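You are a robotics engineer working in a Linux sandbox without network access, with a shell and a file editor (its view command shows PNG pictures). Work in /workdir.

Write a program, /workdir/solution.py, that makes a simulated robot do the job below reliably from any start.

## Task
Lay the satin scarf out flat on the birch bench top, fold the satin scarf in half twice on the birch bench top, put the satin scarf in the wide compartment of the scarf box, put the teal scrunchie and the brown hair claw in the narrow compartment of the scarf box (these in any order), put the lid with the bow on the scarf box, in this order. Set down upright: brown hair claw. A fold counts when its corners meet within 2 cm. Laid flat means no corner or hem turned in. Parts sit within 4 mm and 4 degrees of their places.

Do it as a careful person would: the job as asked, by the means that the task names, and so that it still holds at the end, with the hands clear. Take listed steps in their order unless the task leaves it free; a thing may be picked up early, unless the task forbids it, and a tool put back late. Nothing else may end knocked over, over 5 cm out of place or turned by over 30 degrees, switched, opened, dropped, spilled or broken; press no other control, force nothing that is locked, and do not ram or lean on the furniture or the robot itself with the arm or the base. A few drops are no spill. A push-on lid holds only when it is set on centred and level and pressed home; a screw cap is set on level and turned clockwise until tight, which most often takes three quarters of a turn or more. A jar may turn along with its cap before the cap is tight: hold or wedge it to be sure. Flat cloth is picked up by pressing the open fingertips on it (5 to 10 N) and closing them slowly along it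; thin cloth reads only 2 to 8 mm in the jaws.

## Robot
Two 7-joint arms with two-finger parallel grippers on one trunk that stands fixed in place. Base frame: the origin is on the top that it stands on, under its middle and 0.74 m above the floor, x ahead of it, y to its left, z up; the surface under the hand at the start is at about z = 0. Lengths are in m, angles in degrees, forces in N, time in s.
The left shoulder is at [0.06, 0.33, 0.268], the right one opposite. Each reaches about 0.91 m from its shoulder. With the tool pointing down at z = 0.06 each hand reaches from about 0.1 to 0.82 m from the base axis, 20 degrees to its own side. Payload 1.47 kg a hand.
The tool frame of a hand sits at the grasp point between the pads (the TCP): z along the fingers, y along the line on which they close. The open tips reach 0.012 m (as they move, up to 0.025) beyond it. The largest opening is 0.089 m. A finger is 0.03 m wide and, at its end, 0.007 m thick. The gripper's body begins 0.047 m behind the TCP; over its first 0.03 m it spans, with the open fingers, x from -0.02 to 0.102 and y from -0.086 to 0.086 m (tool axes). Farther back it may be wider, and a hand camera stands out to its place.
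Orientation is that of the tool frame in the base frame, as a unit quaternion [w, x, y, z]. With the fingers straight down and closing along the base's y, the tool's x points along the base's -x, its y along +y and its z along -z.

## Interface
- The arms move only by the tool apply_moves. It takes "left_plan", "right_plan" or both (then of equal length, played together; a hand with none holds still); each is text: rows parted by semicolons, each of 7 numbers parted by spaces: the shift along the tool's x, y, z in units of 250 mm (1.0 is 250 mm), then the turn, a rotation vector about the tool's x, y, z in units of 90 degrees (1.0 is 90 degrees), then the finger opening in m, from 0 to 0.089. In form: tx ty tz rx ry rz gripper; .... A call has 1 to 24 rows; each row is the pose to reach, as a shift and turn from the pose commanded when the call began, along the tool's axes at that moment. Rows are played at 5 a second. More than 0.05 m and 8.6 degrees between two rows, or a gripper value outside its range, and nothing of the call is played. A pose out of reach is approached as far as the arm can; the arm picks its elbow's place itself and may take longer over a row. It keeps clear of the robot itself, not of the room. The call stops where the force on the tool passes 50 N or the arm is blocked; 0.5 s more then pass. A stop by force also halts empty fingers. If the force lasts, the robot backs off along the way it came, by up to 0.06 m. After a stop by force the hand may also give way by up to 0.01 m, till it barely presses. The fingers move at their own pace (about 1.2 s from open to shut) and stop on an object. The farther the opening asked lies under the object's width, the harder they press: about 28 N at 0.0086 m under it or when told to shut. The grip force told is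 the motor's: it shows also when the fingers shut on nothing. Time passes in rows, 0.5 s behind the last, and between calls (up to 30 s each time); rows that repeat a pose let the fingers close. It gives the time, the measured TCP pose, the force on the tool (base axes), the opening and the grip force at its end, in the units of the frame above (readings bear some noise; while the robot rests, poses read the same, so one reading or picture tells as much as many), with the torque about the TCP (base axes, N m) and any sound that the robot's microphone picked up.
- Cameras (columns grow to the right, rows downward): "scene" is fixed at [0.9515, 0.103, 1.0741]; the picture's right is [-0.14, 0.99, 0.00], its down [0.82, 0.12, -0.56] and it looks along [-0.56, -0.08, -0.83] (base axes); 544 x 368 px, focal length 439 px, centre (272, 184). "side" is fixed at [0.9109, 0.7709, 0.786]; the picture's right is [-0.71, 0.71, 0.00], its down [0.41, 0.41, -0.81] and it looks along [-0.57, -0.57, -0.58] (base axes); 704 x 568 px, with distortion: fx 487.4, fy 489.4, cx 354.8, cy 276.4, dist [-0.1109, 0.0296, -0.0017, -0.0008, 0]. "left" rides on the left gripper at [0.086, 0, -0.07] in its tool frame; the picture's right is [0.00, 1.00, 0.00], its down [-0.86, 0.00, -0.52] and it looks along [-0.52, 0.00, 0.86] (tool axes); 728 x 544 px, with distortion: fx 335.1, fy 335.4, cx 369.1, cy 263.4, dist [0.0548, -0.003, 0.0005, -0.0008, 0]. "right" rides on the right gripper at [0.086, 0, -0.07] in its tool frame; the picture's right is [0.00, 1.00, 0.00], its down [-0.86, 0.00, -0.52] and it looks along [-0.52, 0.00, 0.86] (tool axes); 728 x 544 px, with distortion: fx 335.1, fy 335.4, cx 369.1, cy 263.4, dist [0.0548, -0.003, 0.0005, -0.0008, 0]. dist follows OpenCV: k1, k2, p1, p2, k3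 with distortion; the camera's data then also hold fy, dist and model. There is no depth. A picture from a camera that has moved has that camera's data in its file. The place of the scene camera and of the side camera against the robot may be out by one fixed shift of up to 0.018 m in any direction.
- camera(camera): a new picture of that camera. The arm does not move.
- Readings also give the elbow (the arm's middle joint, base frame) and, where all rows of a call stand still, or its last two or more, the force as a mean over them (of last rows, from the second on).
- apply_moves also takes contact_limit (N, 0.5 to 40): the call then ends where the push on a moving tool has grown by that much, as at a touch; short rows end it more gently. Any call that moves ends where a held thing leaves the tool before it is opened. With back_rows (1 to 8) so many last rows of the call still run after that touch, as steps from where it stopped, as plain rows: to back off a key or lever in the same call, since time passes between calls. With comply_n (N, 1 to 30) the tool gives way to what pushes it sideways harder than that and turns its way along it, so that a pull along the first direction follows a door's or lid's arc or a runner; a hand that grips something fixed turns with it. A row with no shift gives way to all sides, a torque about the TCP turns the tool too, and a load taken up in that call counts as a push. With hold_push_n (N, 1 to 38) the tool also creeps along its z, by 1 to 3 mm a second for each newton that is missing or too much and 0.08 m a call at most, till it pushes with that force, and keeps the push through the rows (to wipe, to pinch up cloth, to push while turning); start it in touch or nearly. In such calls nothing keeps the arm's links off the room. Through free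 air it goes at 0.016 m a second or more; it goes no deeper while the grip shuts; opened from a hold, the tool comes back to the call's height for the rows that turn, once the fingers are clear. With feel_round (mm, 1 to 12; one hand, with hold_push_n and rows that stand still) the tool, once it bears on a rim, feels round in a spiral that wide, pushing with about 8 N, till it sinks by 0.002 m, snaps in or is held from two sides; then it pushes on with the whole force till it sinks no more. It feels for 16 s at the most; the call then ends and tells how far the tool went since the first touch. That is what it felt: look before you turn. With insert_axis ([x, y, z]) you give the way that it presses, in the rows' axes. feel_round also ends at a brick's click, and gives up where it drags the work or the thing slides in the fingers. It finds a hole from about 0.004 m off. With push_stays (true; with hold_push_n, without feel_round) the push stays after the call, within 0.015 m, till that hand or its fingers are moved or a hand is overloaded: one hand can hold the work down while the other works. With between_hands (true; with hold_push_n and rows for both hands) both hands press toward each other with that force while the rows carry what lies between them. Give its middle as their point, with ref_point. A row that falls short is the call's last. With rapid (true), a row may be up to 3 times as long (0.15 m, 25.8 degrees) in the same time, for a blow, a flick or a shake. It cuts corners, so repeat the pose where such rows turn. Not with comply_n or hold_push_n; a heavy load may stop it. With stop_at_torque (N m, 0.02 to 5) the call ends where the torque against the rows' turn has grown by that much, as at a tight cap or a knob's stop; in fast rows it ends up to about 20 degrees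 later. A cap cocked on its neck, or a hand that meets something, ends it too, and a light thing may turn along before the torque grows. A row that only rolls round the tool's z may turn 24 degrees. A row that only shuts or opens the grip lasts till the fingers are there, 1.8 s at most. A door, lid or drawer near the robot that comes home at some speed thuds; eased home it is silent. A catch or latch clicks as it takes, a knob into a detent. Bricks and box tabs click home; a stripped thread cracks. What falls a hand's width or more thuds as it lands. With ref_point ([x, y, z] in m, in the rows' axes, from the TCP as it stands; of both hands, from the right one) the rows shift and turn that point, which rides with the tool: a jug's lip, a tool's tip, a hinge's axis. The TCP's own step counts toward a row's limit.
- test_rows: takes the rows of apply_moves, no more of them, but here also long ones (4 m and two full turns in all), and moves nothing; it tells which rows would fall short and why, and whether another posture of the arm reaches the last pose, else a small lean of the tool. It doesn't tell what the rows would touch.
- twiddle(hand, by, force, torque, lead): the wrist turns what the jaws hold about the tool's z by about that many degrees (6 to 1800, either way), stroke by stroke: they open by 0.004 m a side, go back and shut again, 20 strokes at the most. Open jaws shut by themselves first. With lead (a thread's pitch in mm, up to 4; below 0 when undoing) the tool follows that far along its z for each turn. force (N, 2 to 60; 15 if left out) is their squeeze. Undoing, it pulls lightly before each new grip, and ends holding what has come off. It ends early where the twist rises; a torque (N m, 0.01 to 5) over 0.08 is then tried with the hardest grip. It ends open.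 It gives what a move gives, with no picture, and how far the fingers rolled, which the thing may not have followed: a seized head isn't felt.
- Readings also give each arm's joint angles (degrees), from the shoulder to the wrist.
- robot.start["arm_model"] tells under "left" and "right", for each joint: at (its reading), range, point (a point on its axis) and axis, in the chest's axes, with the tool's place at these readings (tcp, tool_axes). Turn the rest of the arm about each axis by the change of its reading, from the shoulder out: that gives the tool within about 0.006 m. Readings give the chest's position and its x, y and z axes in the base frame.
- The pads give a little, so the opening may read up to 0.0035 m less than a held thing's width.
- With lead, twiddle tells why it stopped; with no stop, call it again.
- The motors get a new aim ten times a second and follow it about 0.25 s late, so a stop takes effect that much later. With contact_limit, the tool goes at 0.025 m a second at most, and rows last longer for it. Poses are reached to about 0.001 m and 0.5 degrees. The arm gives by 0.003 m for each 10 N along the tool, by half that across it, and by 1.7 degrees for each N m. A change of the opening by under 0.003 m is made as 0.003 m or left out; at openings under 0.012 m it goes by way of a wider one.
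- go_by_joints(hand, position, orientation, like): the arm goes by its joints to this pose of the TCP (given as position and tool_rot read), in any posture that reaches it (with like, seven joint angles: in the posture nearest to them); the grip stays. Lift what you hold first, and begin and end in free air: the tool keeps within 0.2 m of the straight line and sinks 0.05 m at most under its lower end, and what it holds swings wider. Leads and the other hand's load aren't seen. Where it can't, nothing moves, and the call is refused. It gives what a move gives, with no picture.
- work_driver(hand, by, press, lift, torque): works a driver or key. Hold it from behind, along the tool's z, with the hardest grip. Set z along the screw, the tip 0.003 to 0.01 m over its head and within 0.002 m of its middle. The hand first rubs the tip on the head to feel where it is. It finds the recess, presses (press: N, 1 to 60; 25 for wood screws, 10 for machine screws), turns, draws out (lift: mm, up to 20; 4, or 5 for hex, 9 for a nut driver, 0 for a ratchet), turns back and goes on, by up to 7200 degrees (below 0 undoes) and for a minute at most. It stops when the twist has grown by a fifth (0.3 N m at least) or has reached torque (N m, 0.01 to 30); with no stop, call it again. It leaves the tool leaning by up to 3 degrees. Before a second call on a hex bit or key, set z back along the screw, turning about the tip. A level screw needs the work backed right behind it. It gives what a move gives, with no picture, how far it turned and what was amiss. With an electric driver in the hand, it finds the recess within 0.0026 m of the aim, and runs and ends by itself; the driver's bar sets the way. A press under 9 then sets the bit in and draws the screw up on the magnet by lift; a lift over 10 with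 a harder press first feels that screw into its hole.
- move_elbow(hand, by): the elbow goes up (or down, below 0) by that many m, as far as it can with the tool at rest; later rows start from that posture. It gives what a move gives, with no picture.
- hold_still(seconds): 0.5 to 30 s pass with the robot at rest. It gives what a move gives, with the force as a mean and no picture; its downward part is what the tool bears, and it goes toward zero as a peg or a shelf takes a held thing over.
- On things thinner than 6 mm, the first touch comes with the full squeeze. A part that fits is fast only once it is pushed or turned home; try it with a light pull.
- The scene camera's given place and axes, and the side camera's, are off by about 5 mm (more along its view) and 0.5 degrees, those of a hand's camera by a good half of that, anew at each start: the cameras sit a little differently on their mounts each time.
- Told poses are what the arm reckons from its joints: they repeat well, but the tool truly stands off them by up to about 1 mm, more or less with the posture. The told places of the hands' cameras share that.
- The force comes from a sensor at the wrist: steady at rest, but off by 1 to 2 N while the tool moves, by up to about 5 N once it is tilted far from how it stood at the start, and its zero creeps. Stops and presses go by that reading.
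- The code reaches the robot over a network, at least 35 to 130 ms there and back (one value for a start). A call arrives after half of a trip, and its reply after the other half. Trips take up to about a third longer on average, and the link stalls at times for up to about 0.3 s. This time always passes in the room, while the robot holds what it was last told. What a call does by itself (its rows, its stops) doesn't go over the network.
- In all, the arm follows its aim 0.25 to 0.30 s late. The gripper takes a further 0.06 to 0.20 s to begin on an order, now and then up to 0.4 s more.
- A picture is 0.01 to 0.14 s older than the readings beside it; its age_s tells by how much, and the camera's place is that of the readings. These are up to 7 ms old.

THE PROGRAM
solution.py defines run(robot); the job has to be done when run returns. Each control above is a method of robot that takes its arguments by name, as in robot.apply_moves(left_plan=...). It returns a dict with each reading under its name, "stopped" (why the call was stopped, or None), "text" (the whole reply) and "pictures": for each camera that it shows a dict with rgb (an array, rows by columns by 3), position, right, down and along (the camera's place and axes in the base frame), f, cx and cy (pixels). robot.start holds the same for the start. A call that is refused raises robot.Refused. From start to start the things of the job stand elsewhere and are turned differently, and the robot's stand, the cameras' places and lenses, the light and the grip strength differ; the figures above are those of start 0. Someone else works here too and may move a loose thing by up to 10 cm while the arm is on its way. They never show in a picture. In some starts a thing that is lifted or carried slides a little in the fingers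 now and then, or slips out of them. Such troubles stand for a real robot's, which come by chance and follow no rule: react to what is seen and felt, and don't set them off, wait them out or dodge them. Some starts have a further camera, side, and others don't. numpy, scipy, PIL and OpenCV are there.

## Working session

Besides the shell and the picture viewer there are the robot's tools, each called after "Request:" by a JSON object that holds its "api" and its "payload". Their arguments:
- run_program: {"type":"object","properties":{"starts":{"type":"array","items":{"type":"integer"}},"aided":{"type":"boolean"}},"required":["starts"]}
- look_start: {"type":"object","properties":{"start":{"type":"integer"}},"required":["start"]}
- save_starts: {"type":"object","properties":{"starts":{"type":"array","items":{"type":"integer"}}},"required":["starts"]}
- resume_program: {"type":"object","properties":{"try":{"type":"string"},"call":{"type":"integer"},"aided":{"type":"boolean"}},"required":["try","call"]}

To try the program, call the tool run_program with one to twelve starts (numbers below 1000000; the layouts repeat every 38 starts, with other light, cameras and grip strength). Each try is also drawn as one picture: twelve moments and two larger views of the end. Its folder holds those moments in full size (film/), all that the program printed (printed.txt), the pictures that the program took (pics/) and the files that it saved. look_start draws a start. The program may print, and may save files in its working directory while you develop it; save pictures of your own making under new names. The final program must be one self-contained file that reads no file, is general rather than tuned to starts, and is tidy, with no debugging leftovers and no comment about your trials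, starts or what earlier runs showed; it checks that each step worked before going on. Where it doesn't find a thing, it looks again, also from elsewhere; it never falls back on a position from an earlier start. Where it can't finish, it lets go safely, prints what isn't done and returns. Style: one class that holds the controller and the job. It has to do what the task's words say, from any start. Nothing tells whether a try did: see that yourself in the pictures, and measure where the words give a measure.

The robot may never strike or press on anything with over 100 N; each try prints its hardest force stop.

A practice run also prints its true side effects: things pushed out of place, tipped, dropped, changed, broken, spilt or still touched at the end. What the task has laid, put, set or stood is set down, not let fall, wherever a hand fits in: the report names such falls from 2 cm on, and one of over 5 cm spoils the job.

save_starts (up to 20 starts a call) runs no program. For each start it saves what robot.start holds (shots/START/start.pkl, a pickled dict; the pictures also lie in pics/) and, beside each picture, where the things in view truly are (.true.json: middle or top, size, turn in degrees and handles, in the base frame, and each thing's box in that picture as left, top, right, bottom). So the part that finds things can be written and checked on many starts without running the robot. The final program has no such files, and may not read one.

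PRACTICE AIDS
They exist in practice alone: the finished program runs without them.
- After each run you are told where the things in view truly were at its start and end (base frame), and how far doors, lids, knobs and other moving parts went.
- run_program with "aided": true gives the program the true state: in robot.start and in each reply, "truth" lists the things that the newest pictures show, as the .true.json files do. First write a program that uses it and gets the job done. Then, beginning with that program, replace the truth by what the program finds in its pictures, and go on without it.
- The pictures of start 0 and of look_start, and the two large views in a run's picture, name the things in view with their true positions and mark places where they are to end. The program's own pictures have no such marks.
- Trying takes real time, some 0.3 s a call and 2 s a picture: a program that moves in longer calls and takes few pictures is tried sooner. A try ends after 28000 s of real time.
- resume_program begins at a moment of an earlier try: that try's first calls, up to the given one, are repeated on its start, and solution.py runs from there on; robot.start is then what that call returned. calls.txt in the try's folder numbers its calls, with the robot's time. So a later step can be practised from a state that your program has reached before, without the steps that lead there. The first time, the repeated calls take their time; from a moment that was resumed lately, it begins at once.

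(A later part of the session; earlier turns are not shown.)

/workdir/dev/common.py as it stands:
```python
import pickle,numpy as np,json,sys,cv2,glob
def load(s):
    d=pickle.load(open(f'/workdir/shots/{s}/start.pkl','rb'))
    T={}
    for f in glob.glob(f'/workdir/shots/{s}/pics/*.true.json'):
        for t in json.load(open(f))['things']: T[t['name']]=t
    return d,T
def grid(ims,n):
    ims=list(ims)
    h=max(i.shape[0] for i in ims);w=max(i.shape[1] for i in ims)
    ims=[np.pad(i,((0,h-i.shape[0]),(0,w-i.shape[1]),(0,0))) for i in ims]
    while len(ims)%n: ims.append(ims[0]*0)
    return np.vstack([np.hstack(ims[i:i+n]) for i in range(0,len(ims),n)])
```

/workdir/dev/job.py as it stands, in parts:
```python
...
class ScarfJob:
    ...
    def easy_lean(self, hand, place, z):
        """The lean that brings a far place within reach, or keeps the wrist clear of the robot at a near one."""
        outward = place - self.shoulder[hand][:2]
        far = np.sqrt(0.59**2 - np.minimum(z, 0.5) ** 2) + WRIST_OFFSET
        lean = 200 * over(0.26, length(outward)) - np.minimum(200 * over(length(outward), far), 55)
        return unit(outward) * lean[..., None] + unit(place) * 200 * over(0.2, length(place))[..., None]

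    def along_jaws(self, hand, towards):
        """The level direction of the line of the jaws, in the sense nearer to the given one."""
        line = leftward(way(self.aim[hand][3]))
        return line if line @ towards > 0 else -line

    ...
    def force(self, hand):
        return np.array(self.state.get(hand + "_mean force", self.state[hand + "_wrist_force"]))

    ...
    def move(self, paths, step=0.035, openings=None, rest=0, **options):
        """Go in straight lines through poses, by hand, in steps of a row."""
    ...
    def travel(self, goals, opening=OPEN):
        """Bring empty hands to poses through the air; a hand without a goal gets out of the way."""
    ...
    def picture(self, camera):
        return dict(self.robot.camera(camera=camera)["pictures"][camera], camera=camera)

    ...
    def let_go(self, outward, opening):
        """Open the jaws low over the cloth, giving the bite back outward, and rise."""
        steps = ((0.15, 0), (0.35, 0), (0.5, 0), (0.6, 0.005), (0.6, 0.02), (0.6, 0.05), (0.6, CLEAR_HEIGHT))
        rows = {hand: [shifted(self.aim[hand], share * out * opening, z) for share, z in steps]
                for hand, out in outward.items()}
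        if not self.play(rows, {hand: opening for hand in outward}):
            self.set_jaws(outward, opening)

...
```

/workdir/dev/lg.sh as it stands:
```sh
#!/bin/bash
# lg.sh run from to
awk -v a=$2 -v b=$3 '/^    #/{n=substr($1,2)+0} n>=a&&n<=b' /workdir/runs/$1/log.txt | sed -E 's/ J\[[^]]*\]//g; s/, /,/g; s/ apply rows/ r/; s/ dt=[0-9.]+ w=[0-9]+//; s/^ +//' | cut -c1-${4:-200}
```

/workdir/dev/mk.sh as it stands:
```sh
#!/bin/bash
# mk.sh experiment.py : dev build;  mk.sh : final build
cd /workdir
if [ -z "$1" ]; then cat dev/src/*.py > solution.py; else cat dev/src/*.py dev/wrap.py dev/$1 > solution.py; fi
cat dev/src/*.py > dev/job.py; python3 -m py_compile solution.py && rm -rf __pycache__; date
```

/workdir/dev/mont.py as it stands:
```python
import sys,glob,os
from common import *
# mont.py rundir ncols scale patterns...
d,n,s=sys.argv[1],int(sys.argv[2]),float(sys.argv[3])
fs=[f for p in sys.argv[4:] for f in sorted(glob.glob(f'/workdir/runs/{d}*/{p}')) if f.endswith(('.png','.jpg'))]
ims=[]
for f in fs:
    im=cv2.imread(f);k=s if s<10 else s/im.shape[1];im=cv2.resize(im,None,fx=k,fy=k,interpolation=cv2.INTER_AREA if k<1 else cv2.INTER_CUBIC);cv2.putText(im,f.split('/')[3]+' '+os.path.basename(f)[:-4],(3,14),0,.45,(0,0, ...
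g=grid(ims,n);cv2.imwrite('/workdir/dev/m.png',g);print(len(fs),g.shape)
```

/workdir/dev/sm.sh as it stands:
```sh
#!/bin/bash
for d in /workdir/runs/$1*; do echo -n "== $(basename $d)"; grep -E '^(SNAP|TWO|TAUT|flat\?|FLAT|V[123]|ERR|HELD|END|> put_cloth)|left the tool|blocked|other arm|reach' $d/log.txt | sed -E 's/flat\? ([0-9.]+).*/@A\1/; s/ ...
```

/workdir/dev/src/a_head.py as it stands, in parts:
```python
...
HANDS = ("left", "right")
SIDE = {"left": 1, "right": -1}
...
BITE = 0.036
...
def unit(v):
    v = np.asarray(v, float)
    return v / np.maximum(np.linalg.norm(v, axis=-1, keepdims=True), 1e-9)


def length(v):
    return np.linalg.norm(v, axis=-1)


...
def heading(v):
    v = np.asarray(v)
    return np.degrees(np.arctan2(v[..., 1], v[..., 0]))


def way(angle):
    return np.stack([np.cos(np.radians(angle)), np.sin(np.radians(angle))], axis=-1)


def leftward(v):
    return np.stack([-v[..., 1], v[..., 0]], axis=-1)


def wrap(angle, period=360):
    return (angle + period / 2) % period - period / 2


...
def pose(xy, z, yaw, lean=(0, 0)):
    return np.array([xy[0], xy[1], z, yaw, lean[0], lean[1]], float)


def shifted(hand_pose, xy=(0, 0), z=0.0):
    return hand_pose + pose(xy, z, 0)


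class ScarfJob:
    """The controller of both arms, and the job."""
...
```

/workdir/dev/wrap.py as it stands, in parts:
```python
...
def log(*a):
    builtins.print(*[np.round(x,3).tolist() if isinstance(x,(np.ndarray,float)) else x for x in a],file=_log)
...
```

```bash
cd /workdir/dev; ./sm.sh 010 | sed -E 's/ \([0-9.]+,[0-3],[.0-9]+\)//g; s/ sides \[[^]]*\]//; s/HELD/H/g' | tr -d '\n' | sed -E 's/==/\n==/g; s/ (V2|ERR1)/\n \1/g'; echo; ./lg.sh 010_start108 8 16 150
```

```text
== 010_start103 A.397 180 94 H 1.9/28 2.9/6 TAUT .219  A.529 0 -18 H 1.9/28 1.9/28 TAUT .228  A.539 180 -52 H 1.6/28 1.9/3 TAUT .26  A.953 0 -1 H 1.9/11 1.9/28  A.965 FLAT t= 225.7 
 V2 (.028,.032) H .0/22 1.6/10
 ERR1 [.34,.342,.344,.333,.474,.487] .945 H 1.9/4 1.9/7   lift [146,-138,147,-143] [-170,-161,173,180]    hang [13,-3,69,-47] [-167,-161,153,174] [163,156,140,149]   F1 [161,149,161,140] [-171,-161,176,186] 
 ERR1 [.346,.021,.347,.015,.337,.356] .483 H .0/23 .0/0 ERR2 [.343,.022,.332,.017,.334,.343] sides [.167,.328,.173,.339] .481 H 1.9/11 1.6/10   lift [145,169,-162,-150] [89,63,58,80]    hang [14,60,-60,-5] [76,-92,-61,72] [160,185,185,162]   old [153,218,79,128] [80,-97,-68,75]    +drag [154,219,84,128] [80,-96,-67,77]    shallow [156,219,117,148] [76,-101,-100,75]    fast [155,217,114,148] [75,-109,-104,73]    twice [152,189,53,152] [66,-169,-61,58]  ERR2 [.173,.238,.009,.157,.165,.23] .333 END t=374 wall=1572 
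== 010_start104LOSTr  A.304 180 37 H 2.4/4 1.9/5 TAUT .275  A.953 0 -3 H 1.9/29 1.9/28  A.98 FLAT t= 12.4 
 V2 (.034,.032) H 1.9/6 1.9/4   lift [142,-142,136,-144] [-171,-171,168,170]    hang [29,-1,4,-8] [-145,-175,163,168] [149,154,159,162]   F1 [154,133,154,158] [-178,-184,167,163] 
 ERR1 [.345,.013,.343,.022,.35,.338] .496 H 1.9/4 1.6/28   lift [148,172,-154,-141] [86,54,77,87]    hang [-7,21,-82,-19] [79,-114,-97,78] [160,190,190,157]   old [159,216,56,139] [81,-103,-88,80]    +drag [157,219,61,140] [83,-99,-88,82]    shallow [152,219,98,140] [86,-114,-139,83]    fast [152,212,79,140] [83,-135,-136,82]    twice [149,215,73,141] [87,-127,-122,75]  ERR2 [.141,.208,.016,.224,.215,.223] .357 END t=218 wall=1103 
== 010_start108 A.291 180 15 H 2.4/3 3.3/6 TAUT .144  A.885 -90 -88 H 1.5/27 2.1/26  A1.002 FLAT t= 106.8 
 V2 (.028,.038) H 1.5/27 2.1/27   lift [143,-140,148,-153] [-171,-168,176,174]    hang [20,1,38,-25] [-171,-165,175,172] [159,156,154,155]   F1 [158,149,156,134] [-170,-160,180,187] 
 ERR1 [.012,.349,.027,.348,.339,.358] .509 H 2.1/27 2.7/7   lift [146,140,-157,-147] [96,79,66,96]    hang [14,8,5,-3] [80,22,23,101] [159,178,184,143]   old [161,173,170,121] [73,14,13,94]    +drag [161,174,172,123] [74,14,12,94]    shallow [161,176,136,130] [78,11,-2,106]    fast [152,173,141,109] [88,23,3,121]    twice [149,172,140,108] [93,31,7,123]  ERR2 [.066,.052,.121,.041,.112,.088] .309 END t=197 wall=1011 
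== 010_start111 A.369 180 -80 H 2.4/7 3.5/10 TAUT .247  A.859 -90 -112 H 1.6/28 1.6/27  A.975 FLAT t= 103.6 
 V2 (.034,.038) H 1.9/9 1.9/5   lift [144,-139,141,-146] [-171,-182,173,158]    hang [11,6,-3,-10] [-171,-180,171,161] [159,159,161,159]   F1 [161,154,159,152] [-172,-181,175,163] 
 ERR1 [.015,.344,.01,.347,.356,.335] .494 H 1.9/28 2.9/5   lift [149,169,-145,-151] [78,62,82,98]    hang [20,34,-31,-5] [81,43,-79,107] [154,190,190,136]   old [158,195,121,102] [79,40,-82,130]    +drag [158,195,121,103] [79,40,-83,130]    shallow [154,196,120,107] [84,40,-100,129]    fast [159,201,128,118] [78,27,-118,124]    twice [158,201,123,127] [80,28,-128,115]  ERR2 [.244,.176,.068,.047,.114,.213] .335 END t=213 wall=1114 
== 010_start79 A.287 0 88 H 2.3/10 3.0/25 TAUT .211  A.62 180 -22 H 1.9/25 1.9/25 TAUT .211  A.869 180 93 H 1.5/20 1.9/3  A.99 FLAT t= 138.4 
 V2 (.028,.032) H .0/0 1.9/4
 ERR1 [.342,.348,.346,.345,.485,.492] .982 H 1.9/8 1.9/25   lift [146,-149,143,-138] [-171,-170,179,178]    hang [4,-3,13,6] [-171,-170,178,176] [162,160,157,152]   F1 [152,140,159,150] [-174,-178,176,173] 
 ERR1 [.011,.35,.013,.352,.348,.354] .502 H 1.9/14 1.5/4   lift [147,173,-162,-145] [91,64,83,100]  LOSTl   hang [-34,136,-207,-28] [107,47,82,88] [158,188,186,163]   old [102,289,-45,146] [151,29,95,83]    +drag [104,293,-42,150] [155,35,97,88]    shallow [146,331,-4,147] [117,44,94,92]    fast [153,312,-31,149] [96,54,115,84]    twice [148,315,-28,145] [110,44,113,86]  ERR2 [.176,.025,.179,.35,.177,.175] .304 END t=257 wall=1192 
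== 010_start85 A.298 180 6 H 2.4/3 2.4/25 TAUT .174  A.572 180 85 H 1.9/25 1.9/4  A.973 FLAT t= 12.3 
 V2 (.034,.032) H 1.9/10 1.9/7   lift [146,-143,139,-151] [-170,-181,171,169]    hang [27,-11,9,-28] [-160,-177,179,167] [161,161,139,155]   F1 [160,139,147,154] [-172,-186,172,168] 
 ERR1 [.354,.009,.345,.026,.358,.34] .502 H .0/20 3.2/3 ERR2 [.352,.009,.343,.025,.356,.34] sides [.165,.336,.179,.341] .488 H 1.9/10 2.9/9   lift [138,149,-168,-149] [83,76,55,84]    hang [15,-23,-39,-30] [56,-16,-15,60] [159,186,186,165]   old [153,112,92,72] [70,-22,-16,29]    +drag [153,149,135,93] [72,-16,2,26]    shallow [154,159,135,142] [71,-37,-12,74]    fast [145,199,115,137] [83,-14,3,81]    twice [150,204,172,146] [73,-37,-17,67]  ERR2 [.036,.121,.01,.087,.093,.116] .311 END t=242 wall=1244 
== 010_start86 A.362 0 84 H 2.0/28 2.7/10 TAUT .23  A.818 180 72 H 2.0/2 2.0/5  A.988 FLAT t= 108.8 
 V2 (.034,.032) H 2.0/5 .0/22
 ERR1 [.346,.34,.35,.341,.491,.482] .991 H 2.0/28 1.5/28   lift [139,-141,133,-155] [-179,-178,168,169]    hang [12,-1,7,-3] [-179,-175,163,174] [158,162,154,164]   F1 [159,155,134,137] [-176,-172,169,175] 
 ERR1 [.345,.008,.349,.009,.353,.341] .499 H 1.5/28 1.5/28   lift [149,169,-165,-146] [80,64,72,96]    hang [5,83,-67,-19] [91,-98,-126,104] [155,190,190,144]   old [161,221,58,129] [79,-130,-139,83]    +drag [160,222,60,130] [79,-129,-141,82]    shallow [156,222,87,130] [83,-136,-163,96]    fast [158,224,91,132] [86,-139,-174,94]    twice [157,211,70,137] [84,-169,-160,89]  ERR2 [.02,.259,.144,.258,.267,.26] .375 END t=246 wall=1267 
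== 010_start87 A.325 180 -91 H 2.0/9 2.7/6 TAUT .229  A.912 0 9 H 2.0/4 2.7/3  A.511 45 -34 H 2.0/8  A.522 180 37 H 2.0/4 2.0/6 TAUT .231  A.783 0 51 H 1.5/28 2.0/8  A1.007 FLAT t= 243.3 
 V2 (.028,.038) H .5/0 .0/23
 ERR1 [.346,.337,.342,.334,.474,.486] .995 H 2.0/11 2.0/28   lift [139,-143,157,-121] [-190,-162,156,183]    hang [10,-1,16,2] [-186,-166,159,183] [155,157,173,144]   F1 [151,137,174,141] [-193,-171,157,178] 
 ERR1 [.351,.026,.349,.038,.331,.37] .517 H 2.5/7 2.0/9   lift [145,128,-160,-144] [88,77,49,85]    hang [11,-3,-14,-18] [64,67,37,75] [169,150,178,165]   old [161,133,171,137] [74,80,42,93]    +drag [160,133,171,135] [79,84,49,98]    shallow [161,140,173,133] [72,76,40,100]    fast [160,141,153,133] [73,75,20,100]    twice [162,141,171,137] [72,73,34,86]  ERR2 [.027,.021,.05,.061,.012,.04] .266 END t=366 wall=1655 
== 010_start94LOSTr  A.268 180 -85 H 2.7/28 2.5/7 TAUT .203  A.63 0 80 H 2.7/4 2.0/4 TAUT .285  A.911 180 -14 H 2.0/28 2.0/5  A.967 FLAT t= 147.2 
 V2 (.028,.038) H .8/0 1.3/6
 ERR1 [.347,.344,.342,.339,.482,.488] .96 H 1.5/28 2.0/28   lift [141,-145,142,-139] [-170,-169,177,172]    hang [-6,-17,10,1] [-170,-169,174,174] [158,160,160,157]   F1 [157,153,161,148] [-172,-170,177,177] 
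 ERR1 [.349,.013,.346,.004,.349,.347] .487 H 2.0/5 2.0/10   lift [152,173,-153,-146] [77,46,64,86]    hang [4,8,-52,-1] [62,-108,-158,71] [166,190,190,160]   old [158,207,113,85] [75,-101,-178,73]    +drag [160,216,144,130] [77,-101,-177,69]    shallow [163,211,129,147] [74,-135,-192,65]    fast [161,205,100,152] [76,-148,-180,61]    twice [163,205,121,156] [77,-151,-183,60]  ERR2 [.018,.245,.088,.231,.262,.217] .357 END t=261 wall=1303 
== 010_start95 A.444 180 -5 H 2.0/23 2.0/23 TAUT .213  A.919 0 1 H 2.0/4 2.0/5  A1.002 FLAT t= 112.4 
 V2 (.034,.038) H 2.0/17 2.0/13   lift [139,-146,145,-144] [-175,-176,167,170]    hang [3,-10,9,-2] [-174,-175,168,170] [160,162,162,161]   F1 [156,155,161,156] [-177,-178,168,170] 
 ERR1 [.345,.006,.348,.007,.347,.346] .5 H .0/19 2.7/9 ERR2 [.345,.005,.349,.007,.348,.346] sides [.347,.174,.348,.176] .499 H 3.6/17 2.4/23   lift [145,145,-143,-141] [76,75,88,89]    hang [13,4,5,-1] [74,71,86,89] [165,166,164,157]   old [163,161,158,147] [76,74,85,89]    +drag [163,161,157,147] [76,74,85,90]    shallow [163,161,156,149] [75,73,88,90]    fast [163,160,156,149] [73,71,87,89]    twice [164,162,158,149] [74,72,86,88]  ERR2 [.02,.003,.014,.01,.02,.013] .262 END t=247 wall=1231 
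#8 r 7 {'rapid': True} t=17 |l [0.307,0.08,0.11] F[-0.1,0.2,-0.3] gap 0.042/0.1 |r [0.268,-0.057,0.111] F[0.0,0.2,0.1] gap 0.0423/0.0
#9 r 2  t=18 |l [0.306,0.079,0.041] F[-0.1,-0.2,-0.3] gap 0.042/0.0 |r [0.269,-0.057,0.04] F[0.0,0.0,0.2] gap 0.0423/0.1
#10 r 4 {'contact_limit': 11} t=20 |l [0.308,0.078,0.026] F[-0.8,0.2,7.6] gap 0.0423/0.5 |r [0.27,-0.057,0.026] F[-0.8,-0.2,4.6] gap 0.0423/0.6
#11 r 1  t=20 |l [0.308,0.078,0.026] F[-1.0,0.1,7.9] gap 0.0423/0.7 |r [0.27,-0.057,0.026] F[-0.6,0.0,5.0] gap 0.0423/0.2
#12 r 1  t=21 |l [0.308,0.078,0.026] F[-0.4,-0.4,4.4] gap 0.0423/0.7 |r [0.27,-0.056,0.026] F[-0.9,-0.1,7.1] gap 0.0429/0.9
#13 r 1  t=22 |l [0.308,0.078,0.026] F[-0.9,0.1,7.7] gap 0.0423/0.9 |r [0.27,-0.056,0.026] F[-0.9,-0.1,7.4] gap 0.0429/0.9
#14 r 9  t=31 |l [0.308,0.076,0.026] F[-0.3,-3.8,8.2] gap 0.0036/5.2 |r [0.271,-0.055,0.027] F[0.1,3.5,7.3] gap 0.0036/7.7
#15 r 2  t=32 |l [0.307,0.08,0.038] F[-0.3,-1.5,-0.2] gap 0.0024/2.8 |r [0.268,-0.058,0.036] F[0.4,1.4,0.0] gap 0.0033/6.0
HELD 2.4/3 3.3/6
#16 r 14  t=36 |l [0.387,0.062,0.445] F[-0.3,-0.3,-0.8] gap 0.0021/27.1 |r [0.349,-0.078,0.446] F[-0.1,0.3,-0.1] gap 0.0027/5.8
```

```bash
cd /workdir/dev; python3 an.py 010 | awk '$2==1' | grep -v '0\.[058]/' | sed -E 's/-> \[[^]]*\] side \[[^]]*\]//g'; python3 - <<'E'
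import glob,cv2
from common import grid
ims=[]
for s,k in((95,0),(95,1),(87,0),(87,1),(95,2),(95,3),(108,2),(111,2)):
    L=open(f'/workdir/runs/010_start{s}/log.txt').read().split('\n');I=[int(L[j].split()[1]) for i,l in enumerate(L) if l.startswith('SNAP lift') for j in(i-1,i+1)]
    im=cv2.imread(glob.glob(f'/workdir/runs/010_start{s}/p{I[k]:03d}*.png')[0])[170:390,245:495];cv2.putText(im,f'{s} {k}',(5,20),0,.5,(0,0,255),1);ims.append(cv2.resize(im,None,fx=1.5,fy=1.5,interpolation=cv2.INTER_CUBIC))
cv2.imwrite('m.png',grid(ims,4))
E
```

```text
010/103 1 | len t,b [169 164]  | len t,b [171 171]  1.9/4 1.9/7Traceback (most recent call last):
  File "/workdir/dev/an.py", line 26, in <module>
    out+=['| len ttbb',mm(np.abs((C0[i]-p)@a0)),'lift',mm(np.abs((CL[i]-p)@a0)),'->',mm((end-C[i])@ah),'side',mm(sg*(C0[i]-P.mean(0))@e0),mm(sg*(CL[i]-P.mean(0))@e0),'->',mm(sg*(C[i]-end)@e)]
                                                                  ^^
NameError: name 'CL' is not defined. Did you mean: 'C'?
```

View /workdir/dev/m.png

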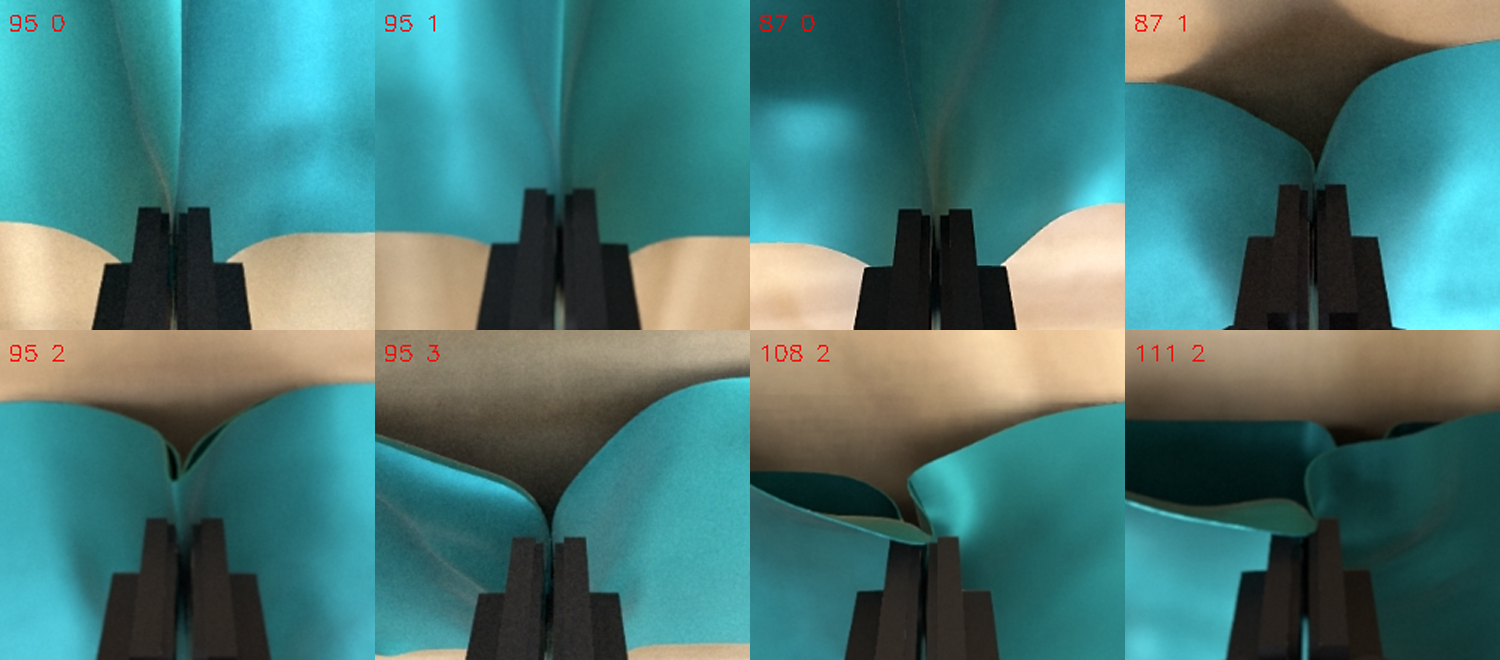

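```bash
cd /workdir/dev; for r in 010_start108 010_start85; do grep -m1 -B1 "SNAP hang" ../runs/$r/log.txt | head -1 | cut -c1-20; done; for r in 009_start41 009_start48 009_start70; do grep -m1 -B1 "^LAYERS" ../runs/$r/log.txt | head -1| cut -c1-20; done
cat > e8.py <<'E'

def main(robot,start):
    j=ScarfJob(robot);j.opening={h:0 for h in HANDS};j.picture('left')
    P={h:j.aim[h].copy() for h in HANDS};mid=(P['left']+P['right'])[:2]/2;e=unit(P['left'][:2]-mid);W=np.array([.4,-.11])
    C=np.array(robot.T['satin scarf']['own_corners']);I=np.argsort(10*(C[:,:2]@e>mid@e)+C[:,:2]@leftward(e))
    def snap(tag):
        j.picture('left');C=np.array(robot.T['satin scarf']['own_corners'])[I];m=np.mean([j.aim[h][:3] for h in HANDS],0);f=lambda v:str(np.int32(np.round(v*1e3)).tolist()).replace(',','')
        log('SNAP',tag,f((m-C)[:,:2]@ah),f((C-m)[:,:2]@e),f((m-C)[:,2]) if m[2]>.17 else '')
    def go(pts,lean=0,st=0,**k): j.move({h:[np.r_[W+(P[h][:2]-mid)+st*SIDE[h]*e+(x+.11)*ah,z,P[h][3],P[h][4:]+lean*ah] for x,z in pts] for h in HANDS},**k)
    for sg in(1,-1):
        ah=sg*leftward(e)
        def up(x=-.28,**k):
            j.move({h:shifted(j.aim[h],z=.2-j.aim[h][2]) for h in HANDS},step=.045);go([(x,.175)],rest=2,**k)
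        up();snap('hang');go([(-.26,.16),(-.12,.125)],step=.025);snap(' 125');go([(-.04,.05)],step=.025);snap(' 50');go([(0,.008)],step=.02);snap('shallow')
        go([(-.06,.135),(-.02,.135)],step=.025);snap(' 135');go([(.08,.02)],step=.025);snap('twicehigh')
        up(-.32);go([(-.29,.148),(-.18,.143),(0,.008)],step=.025);snap('comb')
        if sg>0:
            up();go([(-.26,.16),(-.12,.125)],step=.025);go([(0,.008)],lean=35,step=.025);snap('lean35')
        else:
            go([(.03,.03),(-.01,.01),(.04,.03),(0,.01),(.05,.01)],step=.1,rapid=True);snap('jiggle')
E
./mk.sh e8.py
```

```text
  pic 53 left [[0.60
  pic 62 left [[0.49
  pic 47 right [[0.4
  pic 75 left [[0.31
  pic 47 right [[0.4
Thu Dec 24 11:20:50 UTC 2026
```

```bash
cd /workdir/dev; python3 - <<'E'
s=open('e8.py').read()
s=s.replace("W=np.array([.4,-.11])\n","""W=np.array([.43,-.08])
    t=wrap(90-heading(e));r=length(P['left'][:2]-mid)
    j.move({h:[shifted(P[h],z=.19-P[h][2])]+[pose(W+SIDE[h]*r*way(heading(e)+a),.19,P[h][3]+a,P[h][4:]) for a in np.linspace(0,t,5)] for h in HANDS})
    P={h:j.aim[h].copy() for h in HANDS};mid=W;e=np.array([0,1.])
""").replace("P[h][4:]+lean*ah]","P[h][4:]+lean*ah+SIDE[h]*e*7*(r<.1)+j.easy_lean(h,P[h][:2]+(x+.11)*ah,z)]")
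open('e8.py','w').write(s)
E
./mk.sh e8.py
```

```text
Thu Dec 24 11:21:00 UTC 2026
```

Request:
{"api": "resume_program", "payload": {"try": "010_start108", "call": 52, "aided": true}}

```text
start 108: the program ran to its end; ended at 190 s after 43 calls; force stops 0; side effects: scarf is still touched; picture: runs/011_start108/film.png
truly, at the start (base frame, m): satin scarf middle [0.397, 0.011, 0.021], its own corners [[0.437, -0.054, 0.0], [0.471, 0.065, 0.0], [0.323, 0.058, 0.0], [0.255, -0.093, 0.0]], 30% lying open; birch bench top top [0.238, -0.03, 0.0], turned 90.0 degrees; wide compartment of the scarf box top [0.451, 0.233, 0.004], turned 91.0 degrees; teal scrunchie middle [0.236, 0.232, 0.014], its own corners [[0.236, 0.204, 0.015], [0.265, 0.238, 0.013], [0.227, 0.259, 0.013], [0.213, 0.215, 0.014]], 72% lying open; narrow compartment of the scarf box top [0.595, 0.235, 0.004], turned 91.0 degrees; brown hair claw middle [0.273, 0.308, 0.019], turned 72.0 degrees; scarf box middle [0.488, 0.234, 0.021], turned 91.0 degrees; scarf box lid middle [0.48, -0.419, 0.021], turned -30.0 degrees; small dish middle [0.254, 0.27, 0.005], turned 64.0 degrees
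truly, at the end (base frame, m): satin scarf middle [0.523, -0.081, 0.003], its own corners [[0.458, -0.263, 0.0], [0.453, -0.257, 0.0], [0.443, 0.095, 0.0], [0.431, 0.086, 0.004]], 46% lying open; birch bench top top [0.238, -0.03, 0.0], turned 90.0 degrees; wide compartment of the scarf box top [0.451, 0.233, 0.004], turned 91.0 degrees; teal scrunchie middle [0.236, 0.232, 0.014], its own corners [[0.236, 0.204, 0.015], [0.265, 0.238, 0.013], [0.227, 0.259, 0.013], [0.213, 0.215, 0.014]], 72% lying open; narrow compartment of the scarf box top [0.595, 0.235, 0.004], turned 91.0 degrees; brown hair claw middle [0.273, 0.308, 0.019], turned 72.0 degrees; scarf box middle [0.488, 0.234, 0.021], turned 91.0 degrees; scarf box lid middle [0.479, -0.6, 0.021], turned -90.0 degrees; small dish middle [0.254, 0.27, 0.005], turned 64.0 degrees; red scrunchie middle [0.24, -0.464, 0.014], its own corners [[0.263, -0.48, 0.014], [0.26, -0.444, 0.013], [0.216, -0.447, 0.013], [0.217, -0.48, 0.014]], 71% lying open
```

Request:
{"api": "resume_program", "payload": {"try": "009_start41", "call": 46, "aided": true}}

```text
start 41: the program ran to its end; ended at 197 s after 43 calls; force stops 0; side effects: scarf is still touched; picture: runs/012_start41/film.png
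truly, at the start (base frame, m): satin scarf middle [0.363, -0.017, 0.021], its own corners [[0.391, -0.078, 0.0], [0.435, 0.042, 0.0], [0.256, 0.06, 0.001], [0.25, -0.114, 0.0]], 29% lying open; wide compartment of the scarf box top [0.46, 0.335, 0.004], turned 90.0 degrees; teal scrunchie middle [0.241, 0.27, 0.014], its own corners [[0.251, 0.296, 0.015], [0.213, 0.275, 0.013], [0.24, 0.241, 0.013], [0.269, 0.277, 0.014]], 71% lying open; narrow compartment of the scarf box top [0.603, 0.335, 0.004], turned 90.0 degrees; brown hair claw middle [0.18, 0.212, 0.019], turned -129.0 degrees; scarf box middle [0.497, 0.335, 0.021], turned 90.0 degrees; scarf box lid middle [0.477, -0.421, 0.021], turned -85.0 degrees; small dish middle [0.21, 0.241, 0.005], turned -137.0 degrees
truly, at the end (base frame, m): satin scarf middle [0.47, -0.098, 0.009], its own corners [[0.425, -0.203, 0.002], [0.428, -0.21, 0.004], [0.444, -0.211, 0.009], [0.444, -0.204, 0.0]], 23% lying open; birch bench top top [0.238, -0.03, 0.0], turned 90.0 degrees; wide compartment of the scarf box top [0.46, 0.335, 0.004], turned 90.0 degrees; teal scrunchie middle [0.241, 0.27, 0.014], its own corners [[0.251, 0.296, 0.015], [0.213, 0.275, 0.013], [0.24, 0.241, 0.013], [0.269, 0.277, 0.014]], 71% lying open; narrow compartment of the scarf box top [0.603, 0.335, 0.004], turned 90.0 degrees; brown hair claw middle [0.18, 0.212, 0.019], turned -129.0 degrees; scarf box middle [0.497, 0.335, 0.021], turned 90.0 degrees; scarf box lid middle [0.479, -0.601, 0.021], turned -90.0 degrees; small dish middle [0.21, 0.241, 0.005], turned -137.0 degrees
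```

```bash
cd /workdir/dev; ./sm.sh 011; ./sm.sh 012; ls -l --time-style=full-iso ../runs/01[12]*/log.txt
```

```text
== 011_start108
  hang [5 -6 21 -25] [-170 -164 177 174] [159 156 157 153] 
   125 [63 54 78 37] [-171 -165 175 181]  
   50 [136 127 146 117] [-172 -161 175 184]  
  shallow [159 151 157 135] [-170 -159 180 188]  
   135 [45 34 65 27] [-173 -165 175 181]  
  twicehigh [146 133 158 124] [-175 -163 175 184]  
  comb [158 152 157 135] [-169 -160 181 187]  REACH 
  lean35 [153 145 148 125] [-170 -161 181 186]  
  hang [-18 0 -35 12] [-172 -169 176 174] [158 155 155 157] 
   125 [54 64 44 72] [-169 -170 181 177]  
   50 [124 136 121 147] [-170 -171 180 176]  
  shallow [148 157 140 160] [-168 -168 185 180]  
   135 [41 43 42 56] [-168 -171 182 176]  
  twicehigh [143 147 140 155] [-168 -170 182 177]  
  comb [156 157 145 157] [-166 -168 186 180]  
  jiggle [137 132 147 159] [-177 -183 175 166]  END t=190 wall=378 
== 012_start41
  hang [8 23 -30 -13] [-83 -92 -84 -85] [166 152 149 163] 
   125 [60 56 18 56] [-94 -99 -102 -90]  
   50 [137 134 101 133] [-94 -98 -106 -90]  
  shallow [160 159 128 157] [-87 -90 -98 -81]  
   135 [45 45 -1 45] [-93 -97 -98 -87]  
  twicehigh [155 155 114 154] [-89 -92 -101 -83]  
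  comb [159 159 132 157] [-87 -90 -93 -82]  
  lean35 [165 158 145 166] [-86 -91 -92 -82]  
  hang [-14 -31 15 -1] [-84 -91 -87 -85] [167 154 155 169] 
   125 [63 44 55 65] [-92 -100 -96 -94]  REACH 
   50 [127 107 121 129] [-92 -101 -96 -94]  REACH 
  shallow [130 110 125 133] [-94 -103 -98 -96]  REACH 
   135 [81 61 76 84] [-96 -106 -102 -99]  REACH 
  twicehigh [84 64 78 87] [-97 -105 -102 -100]  REACH REACH 
  comb [138 117 131 141] [-94 -103 -102 -98]  REACH 
  jiggle [104 85 85 101] [-124 -125 -132 -131]  END t=197 wall=457 
-rw-r--r-- 1 agent agent 8716 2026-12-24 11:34:15.749492664 +0000 ../runs/011_start108/log.txt
-rw-r--r-- 1 agent agent 9799 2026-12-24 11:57:41.879355122 +0000 ../runs/012_start41/log.txt
```

```bash
cd /workdir/dev; python3 - <<'E'
s=open('e8.py').read()
a=s.index("    for sg in(1,-1):")
s=s[:a]+'''    ah=leftward(e)
    def up(x=-.28,**k):
        j.move({h:shifted(j.aim[h],z=.2-j.aim[h][2]) for h in HANDS},step=.045);go([(x,.175)],rest=2,**k)
    up(st=.002);snap('hang taut');log('SNAP F',j.force('left'),j.force('right'));go([(-.26,.16),(-.12,.125),(0,.008)],step=.025,st=.002);snap('taut')
    up(st=-.005);snap('hang slack');go([(-.26,.16),(-.12,.125),(0,.008)],step=.025,st=-.005);snap('slack')
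    up();go([(-.26,.16),(-.14,.125),(-.03,.008)],step=.025);snap('shallow')
    j.let_go({h:j.along_jaws(h,ah) for h in HANDS},BITE)
    j.travel({'right':pose((.43,-.3),.05,90,(0,0))});j.picture('right')
    j.travel({'right':pose((.43,-.26),.09,180)});j.move({'right':pose((.47,-.23),.04,180,(0,-62))},openings={'right':0});j.picture('right')
'''
open('e8.py','w').write(s)
E
./mk.sh e8.py
```

```text
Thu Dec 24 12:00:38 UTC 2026
```

Request:
{"api": "resume_program", "payload": {"try": "009_start41", "call": 46, "aided": true}}

```text
start 41: the program ran to its end; ended at 177 s after 22 calls; force stops 0; side effects: none; picture: runs/013_start41/film.png
truly, at the start (base frame, m): satin scarf middle [0.363, -0.017, 0.021], its own corners [[0.391, -0.078, 0.0], [0.435, 0.042, 0.0], [0.256, 0.06, 0.001], [0.25, -0.114, 0.0]], 29% lying open; wide compartment of the scarf box top [0.46, 0.335, 0.004], turned 90.0 degrees; teal scrunchie middle [0.241, 0.27, 0.014], its own corners [[0.251, 0.296, 0.015], [0.213, 0.275, 0.013], [0.24, 0.241, 0.013], [0.269, 0.277, 0.014]], 71% lying open; narrow compartment of the scarf box top [0.603, 0.335, 0.004], turned 90.0 degrees; brown hair claw middle [0.18, 0.212, 0.019], turned -129.0 degrees; scarf box middle [0.497, 0.335, 0.021], turned 90.0 degrees; scarf box lid middle [0.477, -0.421, 0.021], turned -85.0 degrees; small dish middle [0.21, 0.241, 0.005], turned -137.0 degrees
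truly, at the end (base frame, m): satin scarf middle [0.419, -0.084, 0.004], its own corners [[0.507, -0.167, 0.001], [0.504, -0.162, 0.0], [0.481, -0.175, 0.0], [0.507, -0.169, 0.003]], 26% lying open; birch bench top top [0.238, -0.03, 0.0], turned 90.0 degrees; wide compartment of the scarf box top [0.46, 0.335, 0.004], turned 90.0 degrees; teal scrunchie middle [0.241, 0.27, 0.014], its own corners [[0.251, 0.296, 0.015], [0.213, 0.275, 0.013], [0.24, 0.241, 0.013], [0.269, 0.277, 0.014]], 71% lying open; narrow compartment of the scarf box top [0.603, 0.335, 0.004], turned 90.0 degrees; brown hair claw middle [0.18, 0.212, 0.019], turned -129.0 degrees; scarf box middle [0.497, 0.335, 0.021], turned 90.0 degrees; scarf box lid middle [0.479, -0.601, 0.021], turned -90.0 degrees; red scrunchie middle [0.24, -0.464, 0.014], its own corners [[0.263, -0.48, 0.014], [0.26, -0.444, 0.013], [0.216, -0.447, 0.013], [0.217, -0.48, 0.014]], 71% lying open; small dish middle [0.21, 0.241, 0.005], turned -137.0 degrees; pink hair claw middle [0.24, -0.546, 0.019], turned 90.0 degrees; order tray middle [0.195, -0.505, 0.006], turned 90.0 degrees; ribbon reel middle [0.15, -0.464, 0.015], turned 90.0 degrees; hair pin tin middle [0.15, -0.546, 0.014], turned 90.0 degrees
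```

```bash
cd /workdir/dev; ./sm.sh 013; python3 mont.py 013 2 1 'p*right.png'
```

```text
== 013_start41
  hang taut [8 30 -29 -11] [-84 -87 -83 -86] [165 152 149 163] 
  F [.67,-1.49,-.41] [.43,1.52,-.31] 
  taut [159 157 130 155] [-89 -91 -100 -85]  
  hang slack [-3 25 -22 -19] [-82 -89 -84 -82] [168 153 153 168] 
  slack [160 159 131 157] [-86 -87 -97 -80]  
  shallow [160 160 134 157] [-85 -87 -92 -80]  END t=177 wall=269 
2 (544, 1456, 3)
```

View /workdir/dev/m.png

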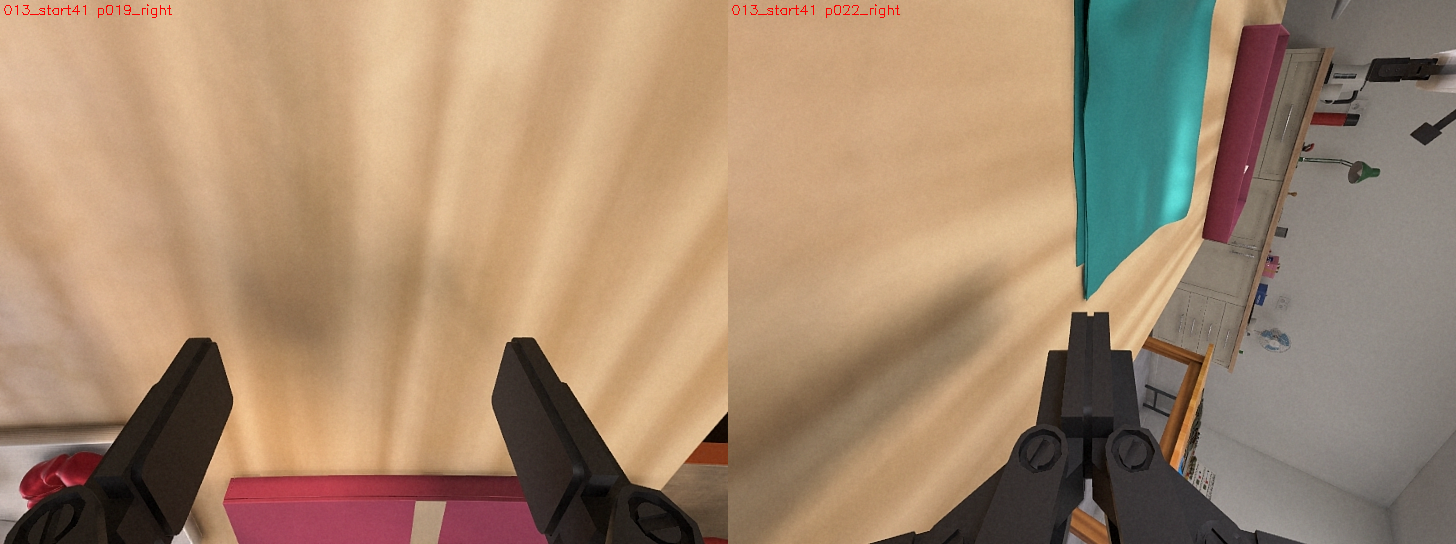

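```bash
cd /workdir/dev; cat > e9.py <<'E'

def main(robot,start):
    k=int(re.findall(r'(\d+)_start',os.getcwd())[0])-14
    j=ScarfJob(robot);j.opening={h:0 for h in HANDS};j.picture('left')
    P={h:j.aim[h].copy() for h in HANDS};mid=(P['left']+P['right'])[:2]/2;e=unit(P['left'][:2]-mid);r=length(P['left'][:2]-mid);ah=leftward(e)
    C=np.array(robot.T['satin scarf']['own_corners']);I=np.argsort(10*(C[:,:2]@e>mid@e)+C[:,:2]@leftward(e))
    def snap(tag):
        j.picture('left');C=np.array(robot.T['satin scarf']['own_corners'])[I];m=np.mean([j.aim[h][:3] for h in HANDS],0);f=lambda v:str(np.int32(np.round(v*1e3)).tolist()).replace(',','')
        log('SNAP',tag,f((m-C)[:,:2]@ah),f((C-m)[:,:2]@e),f((m-C)[:,2]) if m[2]>.17 else '')
    def go(pts,lean=0,step=.025,**k): j.move({h:[np.r_[P[h][:2]+x*ah,z,P[h][3],P[h][4:]+lean*ah+SIDE[h]*e*5] for x,z in pts] for h in HANDS},step=step,**k)
    def place(W,hd):
        nonlocal P,e,ah
        j.move({h:[shifted(j.aim[h],z=.22-j.aim[h][2])]+[pose(W+SIDE[h]*r*way(heading(e)+a),.22,P[h][3]+a,P[h][4:]) for a in np.linspace(0,wrap(hd-heading(e)),5)] for h in HANDS})
        P={h:j.aim[h].copy() for h in HANDS};e=way(hd);ah=leftward(e)
    z=(.148,.135,.11)[k]
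    go([(-.02,z)]);snap('up');go([(.07,z)]);snap('over');go([(.12,z-.03),(.21,.02)]);snap('roll %s'%z)
    if k==0:
        place(np.array([.6,-.08]),90);go([(-.1,.22),(-.1,.03)]);snap('edge hang');go([(.16,.02)]);snap('edge')
    if k==1:
        place(np.array([.47,.2]),0);ah=-ah;go([(-.07,.22),(-.07,.17),(-.02,.06),(.17,.02)]);snap('rim')
    if k==2:
        place(np.array([.62,-.08]),90);go([(0,.18)],lean=45);snap('hang lean');go([(.03,.155),(.13,.12),(.24,.012)],lean=45);snap('lean45')
E
./mk.sh e9.py
```

```text
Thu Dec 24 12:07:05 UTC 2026
```

Request:
{"api": "resume_program", "payload": {"try": "009_start41", "call": 46, "aided": true}}

```text
start 41: the program ran to its end; ended at 159 s after 12 calls; force stops 0; side effects: scarf is still touched; picture: runs/014_start41/film.png
truly, at the start (base frame, m): satin scarf middle [0.363, -0.017, 0.021], its own corners [[0.391, -0.078, 0.0], [0.435, 0.042, 0.0], [0.256, 0.06, 0.001], [0.25, -0.114, 0.0]], 29% lying open; wide compartment of the scarf box top [0.46, 0.335, 0.004], turned 90.0 degrees; teal scrunchie middle [0.241, 0.27, 0.014], its own corners [[0.251, 0.296, 0.015], [0.213, 0.275, 0.013], [0.24, 0.241, 0.013], [0.269, 0.277, 0.014]], 71% lying open; narrow compartment of the scarf box top [0.603, 0.335, 0.004], turned 90.0 degrees; brown hair claw middle [0.18, 0.212, 0.019], turned -129.0 degrees; scarf box middle [0.497, 0.335, 0.021], turned 90.0 degrees; scarf box lid middle [0.477, -0.421, 0.021], turned -85.0 degrees; small dish middle [0.21, 0.241, 0.005], turned -137.0 degrees
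truly, at the end (base frame, m): satin scarf middle [0.506, -0.085, 0.005], its own corners [[0.596, -0.166, 0.0], [0.586, -0.169, 0.0], [0.564, -0.175, 0.0], [0.599, -0.166, 0.004]], 24% lying open; birch bench top top [0.238, -0.03, 0.0], turned 90.0 degrees; wide compartment of the scarf box top [0.46, 0.335, 0.004], turned 90.0 degrees; teal scrunchie middle [0.241, 0.27, 0.014], its own corners [[0.251, 0.296, 0.015], [0.213, 0.275, 0.013], [0.24, 0.241, 0.013], [0.269, 0.277, 0.014]], 71% lying open; narrow compartment of the scarf box top [0.603, 0.335, 0.004], turned 90.0 degrees; brown hair claw middle [0.18, 0.212, 0.019], turned -129.0 degrees; scarf box middle [0.497, 0.335, 0.021], turned 90.0 degrees; scarf box lid middle [0.479, -0.601, 0.021], turned -90.0 degrees; small dish middle [0.21, 0.241, 0.005], turned -137.0 degrees; red scrunchie middle [0.24, -0.464, 0.014], its own corners [[0.263, -0.48, 0.014], [0.26, -0.444, 0.013], [0.216, -0.447, 0.013], [0.217, -0.48, 0.014]], 71% lying open; ribbon reel middle [0.15, -0.464, 0.015], turned 90.0 degrees; order tray middle [0.195, -0.505, 0.006], turned 90.0 degrees
```

Request:
{"api": "resume_program", "payload": {"try": "009_start41", "call": 46, "aided": true}}

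```text
start 41: the program ran to its end; ended at 158 s after 10 calls; force stops 0; side effects: scarf is still touched; picture: runs/015_start41/film.png
truly, at the start (base frame, m): satin scarf middle [0.363, -0.017, 0.021], its own corners [[0.391, -0.078, 0.0], [0.435, 0.042, 0.0], [0.256, 0.06, 0.001], [0.25, -0.114, 0.0]], 29% lying open; wide compartment of the scarf box top [0.46, 0.335, 0.004], turned 90.0 degrees; teal scrunchie middle [0.241, 0.27, 0.014], its own corners [[0.251, 0.296, 0.015], [0.213, 0.275, 0.013], [0.24, 0.241, 0.013], [0.269, 0.277, 0.014]], 71% lying open; narrow compartment of the scarf box top [0.603, 0.335, 0.004], turned 90.0 degrees; brown hair claw middle [0.18, 0.212, 0.019], turned -129.0 degrees; scarf box middle [0.497, 0.335, 0.021], turned 90.0 degrees; scarf box lid middle [0.477, -0.421, 0.021], turned -85.0 degrees; small dish middle [0.21, 0.241, 0.005], turned -137.0 degrees
truly, at the end (base frame, m): satin scarf middle [0.464, 0.098, 0.005], its own corners [[0.389, 0.181, 0.002], [0.376, 0.187, 0.005], [0.38, 0.183, 0.007], [0.378, 0.166, 0.0]], 24% lying open; birch bench top top [0.238, -0.03, 0.0], turned 90.0 degrees; wide compartment of the scarf box top [0.46, 0.335, 0.004], turned 90.0 degrees; teal scrunchie middle [0.241, 0.27, 0.014], its own corners [[0.251, 0.296, 0.015], [0.213, 0.275, 0.013], [0.24, 0.241, 0.013], [0.269, 0.277, 0.014]], 71% lying open; narrow compartment of the scarf box top [0.603, 0.335, 0.004], turned 90.0 degrees; scarf box middle [0.497, 0.335, 0.021], turned 90.0 degrees; scarf box lid middle [0.479, -0.601, 0.021], turned -90.0 degrees; small dish middle [0.21, 0.241, 0.005], turned -137.0 degrees
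```

Request:
{"api": "resume_program", "payload": {"try": "009_start41", "call": 46, "aided": true}}

```text
start 41: the program ran to its end; ended at 159 s after 12 calls; force stops 0; side effects: bench is still touched; scarf is still touched; picture: runs/016_start41/film.png
truly, at the start (base frame, m): satin scarf middle [0.363, -0.017, 0.021], its own corners [[0.391, -0.078, 0.0], [0.435, 0.042, 0.0], [0.256, 0.06, 0.001], [0.25, -0.114, 0.0]], 29% lying open; wide compartment of the scarf box top [0.46, 0.335, 0.004], turned 90.0 degrees; teal scrunchie middle [0.241, 0.27, 0.014], its own corners [[0.251, 0.296, 0.015], [0.213, 0.275, 0.013], [0.24, 0.241, 0.013], [0.269, 0.277, 0.014]], 71% lying open; narrow compartment of the scarf box top [0.603, 0.335, 0.004], turned 90.0 degrees; brown hair claw middle [0.18, 0.212, 0.019], turned -129.0 degrees; scarf box middle [0.497, 0.335, 0.021], turned 90.0 degrees; scarf box lid middle [0.477, -0.421, 0.021], turned -85.0 degrees; small dish middle [0.21, 0.241, 0.005], turned -137.0 degrees
truly, at the end (base frame, m): satin scarf middle [0.457, -0.107, 0.007], its own corners [[0.493, -0.216, 0.0], [0.45, -0.153, 0.003], [0.439, -0.165, 0.003], [0.482, -0.221, 0.0]], 25% lying open; birch bench top top [0.238, -0.03, 0.0], turned 90.0 degrees; wide compartment of the scarf box top [0.46, 0.335, 0.004], turned 90.0 degrees; teal scrunchie middle [0.241, 0.27, 0.014], its own corners [[0.251, 0.296, 0.015], [0.213, 0.275, 0.013], [0.24, 0.241, 0.013], [0.269, 0.277, 0.014]], 71% lying open; narrow compartment of the scarf box top [0.603, 0.335, 0.004], turned 90.0 degrees; brown hair claw middle [0.18, 0.212, 0.019], turned -129.0 degrees; scarf box middle [0.497, 0.335, 0.021], turned 90.0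 degrees; scarf box lid middle [0.479, -0.601, 0.021], turned -90.0 degrees; small dish middle [0.21, 0.241, 0.005], turned -137.0 degrees; red scrunchie middle [0.24, -0.464, 0.014], its own corners [[0.263, -0.48, 0.014], [0.26, -0.444, 0.013], [0.216, -0.447, 0.013], [0.217, -0.48, 0.014]], 71% lying open; ribbon reel middle [0.15, -0.464, 0.015], turned 90.0 degrees; order tray middle [0.195, -0.505, 0.006], turned 90.0 degrees; pink hair claw middle [0.24, -0.546, 0.019], turned 90.0 degrees
```

```bash
cd /workdir/dev; ./sm.sh 014; ./sm.sh 015; ./sm.sh 016
```

```text
== 014_start41
  up [28 26 -24 -31] [-92 -96 -89 -92]  
  over [28 28 -31 -23] [-92 -96 -91 -92]  
  roll .148 [142 145 76 95] [-97 -99 -100 -98]  REACH 
  edge hang [9 27 -19 -11] [-81 -85 -91 -89] [165 159 145 163] 
  edge [156 159 124 146] [-87 -87 -96 -90]  END t=159 wall=157 
== 015_start41
  up [46 42 -35 -41] [-93 -97 -95 -95]  
  over [43 40 -30 -26] [-92 -97 -95 -96]  
  roll .135 [146 145 79 86] [-96 -99 -95 -95]  
  rim [151 136 153 157] [-81 -92 -90 -94]  END t=158 wall=158 
== 016_start41
  up [82 78 -72 -78] [-92 -98 -94 -95]  
  over [86 83 2 -5] [-90 -96 -100 -102]  
  roll .11 [144 142 87 82] [-97 -101 -99 -100]  REACH 
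  hang lean [8 6 -26 -23] [-41 -58 -28 -31] [178 164 172 178] 
  lean45 [103 92 49 60] [-146 -151 -95 -83]  END t=158 wall=176 
```

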